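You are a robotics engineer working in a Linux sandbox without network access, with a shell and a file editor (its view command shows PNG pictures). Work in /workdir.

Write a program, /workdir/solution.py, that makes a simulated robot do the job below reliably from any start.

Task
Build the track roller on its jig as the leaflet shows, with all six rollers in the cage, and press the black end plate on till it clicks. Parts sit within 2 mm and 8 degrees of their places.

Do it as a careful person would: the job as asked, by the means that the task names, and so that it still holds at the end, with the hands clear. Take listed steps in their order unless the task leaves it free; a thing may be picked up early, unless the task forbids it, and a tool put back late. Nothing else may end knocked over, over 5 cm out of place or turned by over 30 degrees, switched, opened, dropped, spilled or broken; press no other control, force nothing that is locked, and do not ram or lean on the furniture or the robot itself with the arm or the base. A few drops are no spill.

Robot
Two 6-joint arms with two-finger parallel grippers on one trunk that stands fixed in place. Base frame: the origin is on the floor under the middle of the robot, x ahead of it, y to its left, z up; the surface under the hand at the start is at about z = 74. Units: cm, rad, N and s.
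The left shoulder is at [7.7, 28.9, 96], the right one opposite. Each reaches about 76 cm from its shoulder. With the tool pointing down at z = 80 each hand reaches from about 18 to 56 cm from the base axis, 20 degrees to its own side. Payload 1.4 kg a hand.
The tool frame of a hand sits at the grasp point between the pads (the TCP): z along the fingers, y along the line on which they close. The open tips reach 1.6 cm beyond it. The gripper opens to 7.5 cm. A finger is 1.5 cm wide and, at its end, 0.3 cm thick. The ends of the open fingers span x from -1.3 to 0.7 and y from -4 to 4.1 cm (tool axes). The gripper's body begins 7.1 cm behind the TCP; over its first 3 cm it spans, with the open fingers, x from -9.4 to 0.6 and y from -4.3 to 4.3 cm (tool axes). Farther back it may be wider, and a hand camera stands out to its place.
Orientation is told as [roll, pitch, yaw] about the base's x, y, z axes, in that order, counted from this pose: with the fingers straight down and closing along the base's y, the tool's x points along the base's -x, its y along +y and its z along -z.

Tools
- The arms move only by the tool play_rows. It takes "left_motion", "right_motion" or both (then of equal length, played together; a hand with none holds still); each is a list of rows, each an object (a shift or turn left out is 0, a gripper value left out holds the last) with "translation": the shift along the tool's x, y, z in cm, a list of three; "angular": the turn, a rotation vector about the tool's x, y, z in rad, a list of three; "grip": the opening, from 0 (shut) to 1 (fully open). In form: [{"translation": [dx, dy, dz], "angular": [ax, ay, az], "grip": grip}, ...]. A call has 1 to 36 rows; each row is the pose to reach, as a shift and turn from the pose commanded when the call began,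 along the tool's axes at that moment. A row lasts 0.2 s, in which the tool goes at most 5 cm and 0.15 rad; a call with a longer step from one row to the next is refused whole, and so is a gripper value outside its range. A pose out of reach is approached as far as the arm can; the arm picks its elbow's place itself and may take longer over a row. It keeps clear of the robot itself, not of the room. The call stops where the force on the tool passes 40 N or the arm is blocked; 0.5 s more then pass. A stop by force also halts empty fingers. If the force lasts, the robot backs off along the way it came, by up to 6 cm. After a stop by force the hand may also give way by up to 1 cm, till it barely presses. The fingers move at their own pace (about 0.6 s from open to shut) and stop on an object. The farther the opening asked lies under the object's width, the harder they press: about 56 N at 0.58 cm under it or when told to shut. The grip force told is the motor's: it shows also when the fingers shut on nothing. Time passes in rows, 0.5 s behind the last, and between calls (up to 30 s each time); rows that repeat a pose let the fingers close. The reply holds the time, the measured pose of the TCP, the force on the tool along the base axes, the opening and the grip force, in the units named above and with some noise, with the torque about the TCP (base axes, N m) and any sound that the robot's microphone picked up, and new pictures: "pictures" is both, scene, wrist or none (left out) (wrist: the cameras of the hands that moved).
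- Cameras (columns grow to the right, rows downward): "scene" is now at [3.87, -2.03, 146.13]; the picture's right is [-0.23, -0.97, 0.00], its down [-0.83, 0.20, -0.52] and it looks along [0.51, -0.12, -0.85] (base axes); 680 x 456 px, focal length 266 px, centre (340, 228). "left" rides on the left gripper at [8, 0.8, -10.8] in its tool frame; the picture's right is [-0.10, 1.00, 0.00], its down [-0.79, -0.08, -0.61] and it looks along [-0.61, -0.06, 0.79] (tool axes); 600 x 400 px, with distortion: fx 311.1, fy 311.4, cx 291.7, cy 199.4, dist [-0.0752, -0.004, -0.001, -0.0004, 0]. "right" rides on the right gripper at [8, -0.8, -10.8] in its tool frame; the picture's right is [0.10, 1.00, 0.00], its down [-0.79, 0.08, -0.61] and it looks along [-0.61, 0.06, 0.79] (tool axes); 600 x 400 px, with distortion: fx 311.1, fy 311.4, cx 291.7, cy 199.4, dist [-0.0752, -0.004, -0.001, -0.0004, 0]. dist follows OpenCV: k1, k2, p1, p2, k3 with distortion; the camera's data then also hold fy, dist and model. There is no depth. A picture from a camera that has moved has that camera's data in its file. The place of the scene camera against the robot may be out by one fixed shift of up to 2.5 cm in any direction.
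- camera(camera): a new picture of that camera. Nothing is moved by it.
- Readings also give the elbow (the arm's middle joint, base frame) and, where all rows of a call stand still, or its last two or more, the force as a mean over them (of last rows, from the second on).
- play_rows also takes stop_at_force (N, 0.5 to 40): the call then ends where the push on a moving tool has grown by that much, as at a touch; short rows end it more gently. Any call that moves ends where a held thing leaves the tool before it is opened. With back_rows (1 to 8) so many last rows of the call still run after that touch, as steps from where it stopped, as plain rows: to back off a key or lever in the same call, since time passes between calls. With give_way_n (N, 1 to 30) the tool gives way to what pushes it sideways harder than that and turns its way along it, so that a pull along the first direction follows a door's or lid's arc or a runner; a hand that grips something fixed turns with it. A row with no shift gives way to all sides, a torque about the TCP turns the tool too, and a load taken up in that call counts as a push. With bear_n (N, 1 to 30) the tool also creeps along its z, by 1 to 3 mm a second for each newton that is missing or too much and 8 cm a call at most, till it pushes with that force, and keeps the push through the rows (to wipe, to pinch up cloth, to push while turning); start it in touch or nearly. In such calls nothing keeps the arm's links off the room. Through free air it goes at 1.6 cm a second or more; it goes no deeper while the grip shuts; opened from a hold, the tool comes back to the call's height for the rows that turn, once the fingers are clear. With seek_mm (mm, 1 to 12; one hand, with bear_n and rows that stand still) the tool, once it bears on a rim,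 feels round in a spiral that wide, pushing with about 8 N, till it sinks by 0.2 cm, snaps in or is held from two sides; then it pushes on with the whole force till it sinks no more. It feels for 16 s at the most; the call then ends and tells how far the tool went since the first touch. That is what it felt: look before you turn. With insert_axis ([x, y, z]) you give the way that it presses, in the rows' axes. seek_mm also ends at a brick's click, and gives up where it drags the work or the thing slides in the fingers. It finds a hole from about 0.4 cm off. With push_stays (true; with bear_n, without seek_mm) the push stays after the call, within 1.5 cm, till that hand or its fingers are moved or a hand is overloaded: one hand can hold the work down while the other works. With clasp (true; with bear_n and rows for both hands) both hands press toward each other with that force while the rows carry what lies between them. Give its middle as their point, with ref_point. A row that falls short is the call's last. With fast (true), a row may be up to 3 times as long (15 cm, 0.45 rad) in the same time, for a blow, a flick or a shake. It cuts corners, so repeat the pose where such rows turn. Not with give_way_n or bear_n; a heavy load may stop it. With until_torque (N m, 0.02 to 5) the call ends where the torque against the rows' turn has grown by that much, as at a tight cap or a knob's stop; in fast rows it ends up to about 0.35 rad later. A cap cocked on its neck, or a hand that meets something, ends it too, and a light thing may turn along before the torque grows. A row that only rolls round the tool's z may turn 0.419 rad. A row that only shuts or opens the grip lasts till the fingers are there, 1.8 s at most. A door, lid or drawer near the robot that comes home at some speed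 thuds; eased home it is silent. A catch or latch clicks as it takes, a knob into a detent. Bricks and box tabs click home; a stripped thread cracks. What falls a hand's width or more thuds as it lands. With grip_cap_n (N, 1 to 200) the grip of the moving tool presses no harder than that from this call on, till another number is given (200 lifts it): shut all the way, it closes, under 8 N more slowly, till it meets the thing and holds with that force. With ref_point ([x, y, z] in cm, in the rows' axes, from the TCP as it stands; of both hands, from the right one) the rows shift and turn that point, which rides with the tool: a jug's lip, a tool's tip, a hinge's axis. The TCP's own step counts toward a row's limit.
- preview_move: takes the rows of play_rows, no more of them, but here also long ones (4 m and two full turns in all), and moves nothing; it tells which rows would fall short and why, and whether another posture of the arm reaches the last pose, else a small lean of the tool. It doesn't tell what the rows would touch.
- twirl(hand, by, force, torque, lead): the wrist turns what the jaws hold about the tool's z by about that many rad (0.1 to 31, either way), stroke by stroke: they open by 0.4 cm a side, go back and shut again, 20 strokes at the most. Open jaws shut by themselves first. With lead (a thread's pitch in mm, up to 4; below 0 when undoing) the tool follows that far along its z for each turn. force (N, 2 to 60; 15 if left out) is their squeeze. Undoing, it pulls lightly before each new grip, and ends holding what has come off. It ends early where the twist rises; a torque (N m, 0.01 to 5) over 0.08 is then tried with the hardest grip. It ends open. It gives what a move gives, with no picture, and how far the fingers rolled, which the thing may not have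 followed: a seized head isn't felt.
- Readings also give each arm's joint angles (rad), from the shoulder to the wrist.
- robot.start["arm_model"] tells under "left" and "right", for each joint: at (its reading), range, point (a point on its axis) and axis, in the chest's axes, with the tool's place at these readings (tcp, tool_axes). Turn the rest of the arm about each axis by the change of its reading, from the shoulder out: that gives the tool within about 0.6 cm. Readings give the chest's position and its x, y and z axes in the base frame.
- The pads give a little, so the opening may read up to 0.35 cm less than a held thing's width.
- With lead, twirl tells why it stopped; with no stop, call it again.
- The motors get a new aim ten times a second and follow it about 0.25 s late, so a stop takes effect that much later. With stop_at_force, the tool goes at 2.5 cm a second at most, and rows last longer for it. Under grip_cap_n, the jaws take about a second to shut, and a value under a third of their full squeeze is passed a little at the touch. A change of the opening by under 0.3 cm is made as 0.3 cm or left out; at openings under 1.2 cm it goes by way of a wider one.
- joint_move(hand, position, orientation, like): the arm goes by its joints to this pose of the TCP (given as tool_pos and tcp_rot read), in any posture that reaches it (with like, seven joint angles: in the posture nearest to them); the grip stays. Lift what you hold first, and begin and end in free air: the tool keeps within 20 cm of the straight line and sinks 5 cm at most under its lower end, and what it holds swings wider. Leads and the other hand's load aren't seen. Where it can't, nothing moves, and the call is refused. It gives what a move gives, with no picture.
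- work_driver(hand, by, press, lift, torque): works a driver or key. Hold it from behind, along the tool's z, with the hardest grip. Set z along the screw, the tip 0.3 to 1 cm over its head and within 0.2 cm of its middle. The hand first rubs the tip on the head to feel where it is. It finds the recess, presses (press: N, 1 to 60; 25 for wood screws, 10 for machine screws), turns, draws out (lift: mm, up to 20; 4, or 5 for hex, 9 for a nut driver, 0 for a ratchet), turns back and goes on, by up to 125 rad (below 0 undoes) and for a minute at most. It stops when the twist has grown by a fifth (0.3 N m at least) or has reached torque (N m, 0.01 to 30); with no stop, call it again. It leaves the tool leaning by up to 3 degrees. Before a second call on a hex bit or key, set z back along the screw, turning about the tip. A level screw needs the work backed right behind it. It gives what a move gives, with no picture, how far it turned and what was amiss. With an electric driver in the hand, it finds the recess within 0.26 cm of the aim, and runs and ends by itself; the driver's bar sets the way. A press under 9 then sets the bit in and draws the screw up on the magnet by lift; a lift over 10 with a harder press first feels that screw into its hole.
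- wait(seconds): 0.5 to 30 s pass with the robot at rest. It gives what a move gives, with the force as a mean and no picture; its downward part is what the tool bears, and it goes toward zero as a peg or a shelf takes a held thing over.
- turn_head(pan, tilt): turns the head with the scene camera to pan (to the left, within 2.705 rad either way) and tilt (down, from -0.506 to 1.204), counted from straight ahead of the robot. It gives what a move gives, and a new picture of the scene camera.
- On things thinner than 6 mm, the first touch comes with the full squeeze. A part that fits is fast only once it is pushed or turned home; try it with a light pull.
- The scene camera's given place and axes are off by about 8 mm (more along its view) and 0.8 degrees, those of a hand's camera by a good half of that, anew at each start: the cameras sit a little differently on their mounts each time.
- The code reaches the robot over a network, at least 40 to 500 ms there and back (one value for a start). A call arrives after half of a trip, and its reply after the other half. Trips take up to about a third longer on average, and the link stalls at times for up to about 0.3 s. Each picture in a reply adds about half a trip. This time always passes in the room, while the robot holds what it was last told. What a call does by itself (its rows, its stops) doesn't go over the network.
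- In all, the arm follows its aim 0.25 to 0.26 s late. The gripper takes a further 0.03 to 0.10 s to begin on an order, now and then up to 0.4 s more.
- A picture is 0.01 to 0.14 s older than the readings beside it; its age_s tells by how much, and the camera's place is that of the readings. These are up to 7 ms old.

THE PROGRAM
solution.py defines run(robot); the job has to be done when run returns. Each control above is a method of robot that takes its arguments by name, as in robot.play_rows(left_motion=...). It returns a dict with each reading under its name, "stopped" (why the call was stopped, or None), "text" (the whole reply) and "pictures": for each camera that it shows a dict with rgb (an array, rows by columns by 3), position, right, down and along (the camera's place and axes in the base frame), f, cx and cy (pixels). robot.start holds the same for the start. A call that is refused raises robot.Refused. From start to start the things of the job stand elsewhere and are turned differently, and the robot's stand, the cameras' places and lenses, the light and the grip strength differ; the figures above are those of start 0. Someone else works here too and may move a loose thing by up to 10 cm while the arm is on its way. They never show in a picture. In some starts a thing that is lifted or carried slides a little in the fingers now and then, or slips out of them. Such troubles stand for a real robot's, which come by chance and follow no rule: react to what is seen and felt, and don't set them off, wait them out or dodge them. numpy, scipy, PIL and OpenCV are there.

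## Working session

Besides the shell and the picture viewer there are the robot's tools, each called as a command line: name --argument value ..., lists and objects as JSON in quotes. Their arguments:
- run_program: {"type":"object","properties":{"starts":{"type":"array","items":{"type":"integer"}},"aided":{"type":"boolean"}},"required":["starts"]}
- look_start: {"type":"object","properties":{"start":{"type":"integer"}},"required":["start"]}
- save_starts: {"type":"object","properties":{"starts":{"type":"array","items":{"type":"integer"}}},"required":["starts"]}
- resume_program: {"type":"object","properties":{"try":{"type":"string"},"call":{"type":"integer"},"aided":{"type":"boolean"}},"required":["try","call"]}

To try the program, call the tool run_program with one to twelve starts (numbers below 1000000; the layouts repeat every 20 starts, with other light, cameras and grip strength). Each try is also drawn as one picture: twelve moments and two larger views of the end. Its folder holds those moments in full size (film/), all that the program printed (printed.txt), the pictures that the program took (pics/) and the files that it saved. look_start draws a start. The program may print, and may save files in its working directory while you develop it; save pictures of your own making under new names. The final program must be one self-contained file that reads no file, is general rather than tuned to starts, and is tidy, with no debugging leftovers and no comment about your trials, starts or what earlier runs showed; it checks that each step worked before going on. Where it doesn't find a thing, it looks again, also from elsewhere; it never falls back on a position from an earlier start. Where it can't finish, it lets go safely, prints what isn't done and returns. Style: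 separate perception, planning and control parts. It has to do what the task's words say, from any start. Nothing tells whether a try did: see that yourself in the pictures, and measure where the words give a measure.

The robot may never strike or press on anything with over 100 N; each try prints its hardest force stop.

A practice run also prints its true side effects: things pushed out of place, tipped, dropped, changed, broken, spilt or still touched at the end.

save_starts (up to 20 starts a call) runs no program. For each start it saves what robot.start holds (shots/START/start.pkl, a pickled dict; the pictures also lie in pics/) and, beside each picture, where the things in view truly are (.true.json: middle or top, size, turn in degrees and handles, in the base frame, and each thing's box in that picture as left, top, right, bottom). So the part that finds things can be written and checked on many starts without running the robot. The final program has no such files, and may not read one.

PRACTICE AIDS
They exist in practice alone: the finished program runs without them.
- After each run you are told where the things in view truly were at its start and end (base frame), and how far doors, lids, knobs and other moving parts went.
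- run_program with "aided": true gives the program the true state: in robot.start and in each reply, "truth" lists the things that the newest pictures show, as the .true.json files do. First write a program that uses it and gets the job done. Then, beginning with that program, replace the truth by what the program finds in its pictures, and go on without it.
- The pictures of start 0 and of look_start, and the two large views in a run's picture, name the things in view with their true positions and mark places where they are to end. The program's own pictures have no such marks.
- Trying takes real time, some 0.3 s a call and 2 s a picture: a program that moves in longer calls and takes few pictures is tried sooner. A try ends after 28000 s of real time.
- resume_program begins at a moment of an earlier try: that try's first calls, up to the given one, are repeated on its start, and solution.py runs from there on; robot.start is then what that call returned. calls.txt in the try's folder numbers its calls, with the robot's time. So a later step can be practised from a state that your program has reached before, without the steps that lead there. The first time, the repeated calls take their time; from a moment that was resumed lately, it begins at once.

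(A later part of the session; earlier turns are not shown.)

```bash
cd /workdir && ls && wc -l src/*.py && cat mk.sh final.sh
```

```text
H.pkl
S.pkl
S17.pkl
a.png
al.pkl
b.png
bak
base.py
c.png
cal.pkl
chk.py
dev.py
dev_data.py
dev_drop.py
dev_ghost.py
dev_roll.py
e1.py
e2.py
e3.py
e4.py
e5.py
ed.py
ev.py
final.sh
insp.pkl
iv.pkl
lay.py
ld.pkl
lib.py
mk.sh
mont.py
old
pics
replay.py
rl.pkl
runs
shots
show.py
solution.py
src
st305.pkl
start0
t1.py
t10.py
t11.py
t12.py
t13.py
t14.py
t15.py
t16.py
t17.py
t18.py
t19.py
t2.py
t20.py
t21.py
t22.py
t23.py
t24.py
t25.py
t26.py
t27.py
t28.py
t29.py
t3.py
t30.py
t31.py
t32.py
t33.py
t34.py
t35.py
t36.py
t37.py
t38.py
t39.py
t4.py
t40.py
t41.py
t42.py
t43.py
t44.py
t45.py
t46.py
t47.py
t48.py
t49.py
t5.py
t50.py
t51.py
t52.py
t53.py
t54.py
t55.py
t56.py
t57.py
t58.py
t59.py
t6.py
t60.py
t61.py
t7.py
t8.py
t9.py
vis.py
wrapfmt.py
x1.py
x2.py
x3.py
   203 src/a_geometry.py
   297 src/b_view.py
   205 src/c_jig.py
   193 src/d_parts.py
   352 src/e1_survey.py
   174 src/e2_close.py
   162 src/e3_astray.py
   391 src/f_plan.py
   209 src/g_arm.py
   683 src/h_job.py
  2869 total
cd /workdir; cat src/*.py dev.py > solution.py; python -c "import solution" && mkdir -p bak && tar czf bak/src_$(date +%d%H%M%S).tgz src
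cd /workdir; cat src/*.py | grep -v '#dbg$' > solution.py; python -c "import solution" && ! grep -n dbg solution.py && wc -l solution.py
```

```bash
cd /workdir && cat src/h_job.py
```

```text
class Mover:
    """Gets the hands about. One works at a time, while the other is parked."""

    def __init__(self, hands, bench):
        self.hands, self.bench, self.hand = hands, bench, None
        self.planner = Planner(bench, {side: hand.model for side, hand in hands.items()})

    @property
    def side(self):
        return self.hand and self.hand.side

    def use(self, side):
        if side != self.side:
            self.park()
            self.hand = self.hands[side]
        return self.hand

    def park(self):
        if self.hand:
            self.go(self.hand.rest)
            self.hand = None

    def go(self, angles):
        hand = self.hand
        hand.follow(self.planner.route(hand.side, hand.arm.goal, angles, hand.arm.width, hand.load))

    def approach(self, tool, opening=None):
        """Travels to a pose and comes down into it, with the fingers set to opening if given."""
        self.go(self.hand.above(self.hand.angles(tool)))
        if opening is not None:
            self.hand.open(opening)
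        self.hand.enter(tool)

    def poise(self, side, tool, height, opening):
        """Brings a hand down into a pose, after checking on its place from a height above it."""
        hand, above = self.use(side), shift(height * Z) @ tool
        self.approach(above, opening)
        self.look()
        hand.settle(above, 0.08)
        hand.stroke(tool)
        return hand

    def look(self):
        """A view from where the hand is. If it shows the jig, the arm's model learns from it."""
        hand = self.hand
        picture = hand.picture()
        fit = sight_jig(hand.view(picture), self.bench, bodies([hand.carried] if hand.load else []))
        if fit and fit.seen > 0.45 and fit.support > 0.7:
            hand.model.learn(picture[1], self.bench.jig, fit)
        return hand.view(picture)

    def look_at(self, point, reach=0.0, without=None, avoid=()):
        """A steep, close view of a point, not from the places in avoid; None if out of reach."""
        side, tool = self.planner.viewpoint(point, reach, self.side, without, avoid)
        if side is None:
            return None
        self.use(side)
        self.approach(tool, FULL_OPENING)
        return self.look()


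# ======================================================================================
# Control: looking for things
# ======================================================================================


class Stuck(Exception):
    """The job can't go on."""


class Head:
    """The head camera. Its first sight of the jig sets the room's frame."""

    AIMS = ((0.0, 1.1), (0.3, 1.0), (-0.3, 1.0), (0.0, 0.9))

    def __init__(self, robot):
        self.robot, self.error = robot, np.eye(4)

    def view(self, pan, tilt):
        picture = self.robot.turn_head(pan=pan, tilt=tilt)["pictures"]["scene"]
        return View(picture, self.error @ stated_pose(picture))

    def first_look(self):
        """The bench, as the first view that has the jig in it shows it."""
        for aim in self.AIMS:
            view = self.view(*aim)
            seen = find_jig(view)
            if seen is not None:
                seen = seen @ turn(2, np.pi * (seen[0, 0] < 0))
                jig = upright(np.r_[place_of(seen)[:2], TABLE], heading_of(seen))
                self.error = jig @ invert(seen)
                view.pose = self.error @ view.pose
                return Bench(view, jig)
        raise Stuck("the jig is not to be seen")


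class Scout:
    """Finds the parts on the bench, and checks those on the jig."""

    def __init__(self, head, mover):
        self.head, self.mover, self.bench = head, mover, mover.bench
        self.rng = np.random.default_rng(0)

    def tour(self, side, count):
        """Pictures of the jig from all round."""
        hand, pictures = self.mover.use(side), []
        hand.open(FULL_OPENING)
        for tool in self.mover.planner.tour(side, count, self.rng):
            self.mover.approach(tool)
            pictures.append(hand.picture())
        return pictures

    def calibrate(self, side):
        """Learns where a hand truly is from a tour round the jig. Gives the tour's views."""
        hand, jig, pictures = self.mover.hands[side], self.bench.jig, []
        for _ in range(3):
            pictures += self.tour(side, 10)
            mount = find_fingers([picture for picture, _, _ in pictures], hand.model.bare_mount)
            if mount is not None:
                break
        else:
            raise Stuck(f"the {side} camera doesn't show its fingers")
        hand.model.bare_mount = mount
        for picture in pictures:
            fit = sight_jig_roughly(hand.view(picture), jig, anywhere=not hand.model.sights)
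            if fit:
                hand.model.learn(picture[1], jig, fit)
        dbg('calibrated', side, len(hand.model.sights), np.std([step_between(jig, hand.model.camera(q) @ s) for q, s, w in hand.model.sights], 0) * [10, 10, 10, 57, 57, 57]) #dbg
        if len(hand.model.sights) < 5:
            raise Stuck(f"the {side} camera doesn't show the jig")
        return [hand.view(picture) for picture in pictures]

    def examine(self, thing):
        """Looks at a suspected part from close by. Gives the part, or None if it isn't there.
        One that couldn't be taken may only seem to stand upright."""
        bench = self.bench
        view = self.mover.look_at(thing.foot + thing.kind.height * Z,
                                  without=thing, avoid=bench.vain_looks(thing))
        bench.forget(thing)
        if view is None:
            return None
        found = recognise(view, bench, thing, 2.0)
        if found and found.kind is not FALLEN_ROLLER and bench.failures_at(found.foot) > 1:
            closer = self.pinpoint(found)
            if closer and lean_of(closer.pose) > 0.3:
                return closer
        if found:
            bench.confirm(found)
        else:
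            bench.refuted.append((thing, view.eye))
        bench.review(view, thing.foot)
        return found

    def survey_from_head(self, aims):
        self.mover.park()
        for aim in aims:
            self.bench.survey(TopView([self.head.view(*aim)], (44, 0), 48))

    def searches(self):
        """Searches ever more thoroughly. Yields how good a suspect is then worth a look."""
        yield 0.5
        self.survey_from_head(Head.AIMS[:1])
        yield 0.35
        for point in self.mover.planner.sweep():
            view = self.mover.look_at(point)
            if view:
                self.bench.survey(TopView([view], point, 18))
                yield 0.4
        for side, hand in self.mover.hands.items():
            self.bench.survey_jig([hand.view(picture) for picture in self.tour(side, 8)])
            yield 0.35
        self.survey_from_head(Head.AIMS[1:3])
        yield from (0.25, 0.15, 0.08)

    def find(self, kind):
        """A loose part of the kind, seen from close by."""
        found = self.trace()
        if found and (found.askew or found.part is kind):
            return found
        for least in self.searches():
            for _ in range(4):
                things = self.bench.likeliest(kind)
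                found = things and self.bench.credit(things[0]) > least and self.examine(things[0])
                if found:
                    return found
        found = self.rummage(kind, self.bench.axis)
        if found:
            return found
        raise Stuck(f"no {kind.name} is to be found")

    def trace(self):
        """Looks for the lost part where it left the fingers. Gives it, or None."""
        bench = self.bench
        lost, bench.lost = bench.lost, None
        if lost is None:
            return None
        if apart(lost.middle, bench.axis) < 6:
            return self.rummage(lost.part, bench.axis)
        return (self.examine(Thing(lost.part, upright(bench.ground(lost.middle))))
                or self.rummage(lost.part, lost.middle))

    def rummage(self, kind, point):
        """A part that lies in whatever way near the point, or None."""
        bench, reach = self.bench, 7 if kind is ROLLER else 11
        search = self.search_round(kind, point, reach)
        for _ in range(4 if search else 0):
            guess, found = search.best(point, reach), None
            if guess.score < 0.03:
                break
            ground = bench.ground(guess.middle)
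            flat = guess.middle[2] - ground[2] < kind.height / 2 + 0.3
            if flat and (kind is ROLLER or lean_of(guess.pose) < 0.3):
                found = self.examine(Thing(kind, upright(ground)))
            if found is None and (kind is ROLLER or guess.askew or not flat):
                found = self.pinpoint(guess)
            if found and bench.failures_at(found.foot) < 3:
                return found
        return None

    def pinpoint(self, guess):
        """The part that close views from all round show about where the guess has it, or None."""
        search = self.search_round(guess.kind, guess.middle, 1.2)
        found = search and search.best(guess.middle, 1.2)
        return found if found and found.score > 0.1 else None

    def search_round(self, kind, point, reach):
        views = list(self.views_round(point, 4, reach))
        dbg(search=dict(kind=kind.name, point=point, reach=reach, poses=[v.pose for v in views], jig=self.bench.jig, block=self.bench.block, built=[(t.kind.name, t.pose) for t in self.bench.built])) #dbg
        return Rummage(views, self.bench, kind) if views else None

    def views_round(self, point, count, reach=0.0, tied=False):
        """Steep views of a point from different sides, tied to the jig where they show it.
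        tied: leave out the others."""
        bench, eyes = self.bench, []
        for _ in range(count):
            view = self.mover.look_at(np.r_[point[:2], TABLE + 5], reach, avoid=eyes)
            if view is None:
                return
            eyes.append(view.eye)
            jig = sight_jig(view, bench)
            if jig:
                view.pose = bench.jig @ invert(jig.pose) @ view.pose
                if not bench.missing(TYRE):
                    bench.turn_cage(sight_cage(view, bench.jig, bench))
            if jig or not tied:
                yield view

    def inspect(self, kind):
        """The part that is on the jig at or over one of its seats, or None. That a roller
        stands proud has to show in two views."""
        amiss = []
        for view in self.views_round(self.bench.axis, 3, tied=True):
            seats = self.bench.seats(kind)
            found = sight_work(view, self.bench, kind, seats)
            if found and is_seated(found, seats):
                return found
            amiss += [found] if found else []
        twice = [thing for thing in amiss
                 if sum(apart(thing.foot, other.foot) < 0.4 for other in amiss) > 1]
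        return next(iter(twice if kind is ROLLER else amiss), None)

    def recount(self):
        """Looks at all rollers again, and strikes out those not seen to be seated."""
        doubtful = [thing for thing in self.bench.built if thing.kind is ROLLER]
        for view in self.views_round(self.bench.axis, 3, tied=True):
            for roller in list(doubtful):
                found = sight_work(view, self.bench, ROLLER, [roller.pose])
                if found and is_seated(found, [roller.pose]):
                    doubtful.remove(roller)
            if not doubtful:
                break
        self.bench.built = [thing for thing in self.bench.built if thing not in doubtful]
        self.bench.lost = next(iter(doubtful), None)


# ======================================================================================
# Control: handling parts
# ======================================================================================


class Handler:
    """Takes parts, puts them down, fits them on the jig and presses them home."""

    def __init__(self, mover):
        self.mover, self.bench = mover, mover.bench

    @property
    def hand(self):
        return self.mover.hand

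    def aim_at(self, thing, tilt):
        """Brings the open fingers over a part, by sight. Gives the pose for gripping it, and
        the fingers' offset from there."""
        hand, kind, known = self.hand, thing.kind, thing.foot
        grasp = grasp_pose(kind, known, heading_of(thing.pose), tilt)
        above = (kind.height - kind.grip_height + 0.9) * way_up(grasp)
        self.mover.approach(shift(above) @ grasp, kind.opening)
        for attempt in range(4):
            view = hand.view() if attempt else self.mover.look()
            pose = relocate(view, self.bench, thing)
            if pose is None:
                self.bench.failures.append(known)
                raise Mishap(f"the {kind.name} is no longer there")
            thing.pose = triangulate(view, pose, known)
            grasp = grasp_pose(kind, thing.foot, heading_of(thing.pose), tilt)
            dbg('  off', 10 * (place_of(hand.tool) - place_of(grasp) - above)) #dbg
            if apart(place_of(hand.tool), place_of(grasp) + above) < 0.1 + 0.03 * attempt:
                break
            hand.settle(shift(above) @ grasp, 0.07)
        return grasp, above

    def take(self, thing, move):
        """Grips a part, notes how it sits in the fingers, and lifts it."""
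        hand, kind, (yaw, tilt) = self.mover.use(move.side), thing.kind, move.take
        dbg('TAKE', kind.name, thing.foot, move.side, round(move.cost, 1), np.degrees(move.take), np.degrees(move.put)) #dbg
        thing.pose = upright(thing.foot, yaw)
        grasp, above = self.aim_at(thing, tilt)
        hand.stroke(grasp, slant=above * (1, 1, 0))
        hand.move_fingers(0)
        dbg('  shut', hand.arm.width, 10 * (place_of(hand.tool) - place_of(grasp))) #dbg
        if not -0.45 < hand.arm.width - kind.grip_width < 0.25:
            hand.open(kind.opening)
            self.bench.failures.append(thing.foot)
            raise Mishap(f"the fingers missed the {kind.name}")
        hand.load = Thing(kind, invert(hand.tool) @ thing.pose)
        hand.load.pose[1, 3] = 0
        if kind is not FALLEN_ROLLER:
            self.note_load(hand.view(), False)
        self.bench.forget(thing)
        self.bench.lost = None
        hand.rise(kind.height + 0.5)

    def note_load(self, view, loose):
        """Notes how the view shows the held part to sit in the fingers. Tells whether it does."""
        hand = self.hand
        pose = sight_load(view, hand.load.kind, hand.carried.pose, loose, bodies(self.bench.built))
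        if pose is not None:
            hand.load.pose = invert(hand.tool) @ pose
        return pose is not None

    def set_down(self, move):
        """Puts the held part on the table, standing it up if the move is meant to."""
        hand, (yaw, tilt) = self.hand, move.put
        kind, spot = hand.load.kind, place_of(move.goal)
        if tilt == move.take[1]:
            tool = upright(spot, yaw) @ invert(hand.load.pose)
        else:
            kind, tool = ROLLER, righted_pose(move.take[1], spot, yaw, tilt)
        self.mover.approach(shift(1.0 * Z) @ tool)
        hand.stroke(shift(-0.15 * Z) @ tool, 0.2)
        dbg('  down', spot, 10 * (place_of(hand.tool) - place_of(tool))) #dbg
        hand.view() #dbg
        hand.open(kind.opening)
        self.bench.confirm(Thing(kind, upright(spot, yaw), sure=True))
        hand.rise(kind.height + 1.0)

    def rescue(self, thing):
        """Lifts a part from where it lies awkwardly, and puts it on the table. Tells whether
        there is a way to."""
        kind, (side, grasp) = thing.part, self.mover.planner.rescue(thing)
        if side is None:
            return False
        hand = self.mover.poise(side, grasp, kind.radius + 1.0, rescue_opening(kind))
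        self.bench.lose(thing)
        hand.view() #dbg
        hand.move_fingers(0)
        dbg('RESCUE', thing.kind.name, side, 'shut', hand.arm.width, 10 * (place_of(hand.tool) - place_of(grasp))) #dbg
        hand.view() #dbg
        if hand.arm.width < 2 * kind.radius - 0.6:
            hand.open(rescue_opening(kind))
            raise Mishap(f"the fingers missed the {thing.kind.name}")
        hand.load = Thing(kind, invert(hand.tool) @ thing.as_part.pose)
        hand.rise(kind.radius + 2.5)
        self.unload()
        return True

    def shove(self, thing):
        """Pushes a roller out of a tight spot. Tells whether there is a way to."""
        side, stroke = self.mover.planner.shoving(thing)
        if side is None:
            return False
        hand, way = self.mover.poise(side, stroke[0], 2.0, 0), place_of(stroke[1] - stroke[0])
        self.bench.lose(thing, 0.7 * way)
        dbg('SHOVE', thing.kind.name, side, thing.middle - self.bench.axis, way) #dbg
        hand.view() #dbg
        hand.follow(list(hand.angles(shift(np.linspace(0 * Z, way, 25)) @ stroke[0])), 0.0)
        hand.view() #dbg
        hand.rise(3.0)
        return True

    def unload(self):
        """Puts the held part on a free spot, where it may still have to tip onto its foot."""
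        hand, kind = self.hand, self.hand.load.kind
        tool = self.mover.planner.unloading(hand.side, hand.load)
        if tool is None:
            raise Stuck(f"there is no room for the {kind.name}")
        self.mover.approach(shift(1.0 * Z) @ tool)
        hand.stroke(shift(-0.1 * Z) @ tool, 0.2)
        self.bench.lost = hand.carried
        dbg('  unload', np.degrees(lean_of(hand.carried.pose)), hand.carried.middle) #dbg
        hand.view() #dbg
        hand.open(rescue_opening(kind))
        hand.rise(2 * kind.radius + 1.0)

    def align(self, goal, loose):
        """Brings the held part just above the work, by sight. Gives the tool's pose with
        the part at the goal."""
        hand, bench, kind = self.hand, self.bench, self.hand.load.kind
        above = (TABLE + kind.entry + 0.55 - goal[2, 3]) * Z
        margin = 0.9 if kind is ROLLER else 0.3
        self.mover.approach(shift(above + margin * Z) @ goal @ invert(hand.load.pose))
        turned, seen = 0.0, False
        for attempt in range(6):
            view = hand.view() if attempt or not loose else self.mover.look()
            seen |= self.note_load(view, loose and not seen)
            if attempt > 1 and not seen:
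                raise Mishap(f"the {kind.name} sits awry in the fingers")
            jig = sight_jig(view, bench, bodies([hand.carried]))
            frame = jig.pose if jig else bench.jig
            if kind is ROLLER:
                turned = sight_cage(view, frame, bench, bodies([hand.carried])) or turned
                tyre = sight_tyre(view, frame, bodies([hand.carried, bench.built[0]]))
                frame = shift((0.4 if jig else 1.0) * tyre) @ frame
            wanted = frame @ turn(2, turned) @ invert(bench.jig) @ goal
            tool = wanted @ invert(hand.load.pose)
            off = place_of(invert(wanted) @ hand.carried.pose)
            dbg('  off', 10 * off) #dbg
            if attempt and seen and np.hypot(*off[:2]) < 0.04 + 0.015 * attempt:
                break
            hand.settle(shift(frame[:3, :3] @ above) @ tool)
        return tool

    def lower(self, tool):
        """Lowers the held part into the work, a little at a time. Tells whether it went in."""
        hand, kind = self.hand, self.hand.load.kind
        depth = kind.entry - kind.seat - kind.fall
        for height in np.r_[np.arange(depth - 0.7, 0.3, -1.1), 0]:
            hand.stroke(shift(height * Z) @ tool)
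            short = place_of(hand.tool) - place_of(tool) - height * Z
            dbg('  in', height, 10 * short, hand.arm.reply[hand.side + '_contact_force']) #dbg
            allowed = 0.5 if height else 0.28 if kind is ROLLER else 0.65
            if short[2] > allowed or np.hypot(*short[:2]) > 0.45:
                return False
        return True

    def feel_height(self):
        """Tells by sight how far a roller that was held up is above the rim. If it rests on
        the rim, that shows how far along the line of sight it sits in the fingers."""
        hand = self.hand
        view = hand.view()
        self.note_load(view, False)
        jig = sight_jig(view, self.bench, bodies([hand.carried]))
        if jig is None:
            return 0.0
        pose = hand.carried.pose
        foot = place_of(invert(jig.pose) @ pose)
        gap = foot[2] - (ROLLER.entry - 0.04)
        dbg('  felt', 10 * gap, foot) #dbg
        if -0.2 < gap < 0.6:
            sight = carry(pose, ROLLER.height * Z) - view.eye
            hand.load.pose = invert(hand.tool) @ shift(-gap * sight / sight[2]) @ pose
        return gap if np.hypot(*foot[:2]) < TYRE.radius else 0.0

    def let_go(self):
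        """Opens the fingers. Tells whether the part is down: a roller that hasn't dropped into
        its pocket is caught again."""
        hand, part = self.hand, self.hand.carried
        self.bench.lost = part
        hand.open(release_opening(part.kind))
        if part.kind is ROLLER:
            hand.rise(0.35)
            hand.move_fingers(0)
            dbg('  caught', hand.arm.width, 10 * (place_of(hand.tool)[2] - TABLE)) #dbg
            if hand.arm.width > ROLLER.grip_width - 0.4:
                hand.load = Thing(ROLLER, invert(hand.tool) @ part.pose)
        return hand.load is None

    def insert(self, move):
        """Fits the held part on the jig and lets go of it."""
        hand, kind, loose = self.hand, self.hand.load.kind, True
        for offset in ((0, 0), (0, 0), (0.1, 0), (-0.1, 0), (0, 0.12), (0, -0.12)):
            goal = upright(place_of(move.goal), move.put[0]) @ shift([*offset, 0])
            loose = (self.lower(self.align(goal, loose))
                     or kind is ROLLER and self.feel_height() < -0.4)
            if loose and self.let_go():
                hand.rise(3.0)
                return
            hand.rise(TABLE + kind.entry + 1.5 - (hand.aim @ hand.load.pose)[2, 3])
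        raise Mishap(f"the {kind.name} doesn't go in")

    def press(self, force):
        """Presses the end plate down with the fingertips."""
        side, tool = self.mover.planner.pressing(self.mover.side)
        if side is None:
            raise Stuck("the end plate can't be reached from above")
        hand = self.mover.poise(side, tool, 1.3, PRESS_OPENING)
        dbg('  touch', 10 * (place_of(hand.tool) - place_of(tool)), hand.arm.reply[hand.side + '_contact_force']) #dbg
        hand.arm.press(force, 2.0)

    def free_hand(self):
        """After a mishap: lifts the hand clear, and puts down what it still holds."""
        hand = self.hand
        if hand is None:
            return
        if hand.load and not hand.holds:
            self.bench.lost, hand.load = hand.carried, None
        hand.rise(2.5)
        if hand.load:
            self.unload()


# ======================================================================================
# The job
# ======================================================================================


class Job:
    """The leaflet's steps, each checked, and tried again if it went wrong."""

    def __init__(self, robot):
        hands = {side: Hand(robot, side) for side in ("right", "left")}
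        for hand in hands.values():
            hand.follow(hand.arm.rows_between(hand.arm.goal, hand.rest, 2.5))
        head = Head(robot)
        self.bench = head.first_look()
        self.mover = Mover(hands, self.bench)
        self.planner = self.mover.planner
        self.scout, self.handler = Scout(head, self.mover), Handler(self.mover)
        self.clicks_before = 0

    def persist(self, step, *arguments):
        """Repeats a step until it tells that it is done."""
        trouble = None
        for _ in range(12):
            try:
                if trouble:
                    self.handler.free_hand()
                trouble = None
                if step(*arguments):
                    return
            except Mishap as mishap:
                trouble = mishap
                if self.mover.hand:
                    self.planner.failures[self.mover.side].append(self.mover.hand.errand)
                dbg('MISHAP', mishap) #dbg
        raise Stuck(trouble or "a step keeps on failing")

    def calibrate(self):
        views = [view for side in self.mover.hands for view in self.scout.calibrate(side)[::2]]
        self.bench.survey_jig(views)
        return True

    def put_aside(self, thing, hemmed_in=()):
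        """Moves a part to where it is easier to take, and stands it up if it has fallen. If
        no usual grip will do, other remedies take turns."""
        bench, handler = self.bench, self.handler
        failures, move = bench.failures_at(thing.foot), Move(np.inf)
        if thing.askew:
            bench.lost = thing
        elif failures < 4:
            if thing.kind is FALLEN_ROLLER:
                move = self.planner.righting(thing)
            if move.cost > Planner.TOO_COSTLY:
                move = self.planner.relay(thing, self.mover.side)
        if move.side:
            handler.take(thing, move)
            handler.set_down(move)
            return
        bench.failures.append(thing.foot)
        remedies = [partial(self.make_room, hemmed_in=hemmed_in), handler.rescue, handler.shove]
        first = failures // 2 + thing.as_part.askew
        if not any(remedies[(first + k) % 3](thing) for k in range(3)):
            raise Mishap(f"the {thing.kind.name} is out of reach")

    def make_room(self, thing, hemmed_in):
        """Puts aside the nearest neighbour of a part, but none of those that are hemmed in
        themselves. Tells whether there is one."""
        hemmed_in += (thing,)
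        gaps = {other: apart(other.foot, thing.foot) - thing.kind.radius - other.kind.radius
                for other in self.bench.obstacles() if other not in hemmed_in}
        if min(gaps.values(), default=np.inf) > 5:
            return False
        found = self.scout.examine(min(gaps, key=gaps.get))
        if found:
            self.put_aside(found, hemmed_in)
        return True

    def clear_jig(self):
        """Moves away a roller that is in the way of the work. Done when there is none."""
        found = self.scout.trace()
        if found and found.askew:
            self.put_aside(found)
            return False
        for thing in self.bench.loose:
            near = apart(thing.foot, self.bench.axis) < 7.5
            if near and thing.part is ROLLER and self.bench.credit(thing) > 0.45:
                found = self.scout.examine(thing)
                if found:
                    self.put_aside(found)
                return False
        return True

    def mount(self, kind):
        """Brings a part a step nearer to its seat. Done when it is seen to sit there."""
        bench, thing = self.bench, None
        if bench.lost and apart(bench.lost.middle, bench.axis) < 6:
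            thing = self.scout.inspect(kind)
            if thing and is_seated(thing, bench.seats(kind)):
                bench.build_in(thing)
                return True
            if thing:
                bench.confirm(thing)
        thing = thing or self.scout.find(kind)
        move = self.planner.mounting(thing, self.mover.side)
        if move.cost > Planner.TOO_COSTLY:
            self.put_aside(thing)
        else:
            self.handler.take(thing, move)
            self.handler.insert(move)
        return False

    def fill_cage(self):
        """Done when a last look shows a roller in every pocket."""
        while self.bench.missing(ROLLER):
            self.persist(self.mount, ROLLER)
        self.scout.recount()
        return not self.bench.missing(ROLLER)

    def press_home(self):
        """Done when the end plate has clicked and is seen in its seat."""
        for _ in range(3):
            self.handler.press(PRESS_FORCE)
            if self.clicks() > self.clicks_before:
                plate = self.scout.inspect(END_PLATE)
                if plate and is_seated(plate, self.bench.seats(END_PLATE)):
                    return True
                raise Stuck("the end plate isn't in its seat")
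        raise Stuck("the end plate doesn't click")

    def clicks(self):
        return sum(hand.arm.clicks for hand in self.mover.hands.values())

    def build(self):
        self.persist(self.calibrate)
        self.persist(self.clear_jig)
        for kind in (RACE, CAGE, TYRE):
            self.persist(self.mount, kind)
        self.persist(self.fill_cage)
        self.clicks_before = self.clicks()
        self.persist(self.mount, END_PLATE)
        self.persist(self.press_home)

    def withdraw(self):
        """Puts down what is held and takes the hands away from the work."""
        self.handler.free_hand()
        self.mover.park()
        return True

    def undone(self):
        missing = [f"{self.bench.missing(kind)} x {kind.name}"
                   for kind in PARTS if self.bench.missing(kind)]
        if missing:
            return "not fitted: " + ", ".join(missing)
        return "the end plate is not pressed home"


def run(robot):
    try:
        job = Job(robot)
    except (Stuck, Mishap) as trouble:
        print(f"Nothing is done: {trouble}.")
        return
    try:
        job.build()
        print("The track roller is built.")
    except Stuck as trouble:
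        print(f"Not done: {trouble}; {job.undone()}.")
    try:
        job.persist(job.withdraw)
    except Stuck as trouble:
        print(f"The hands are not clear: {trouble}.")
```

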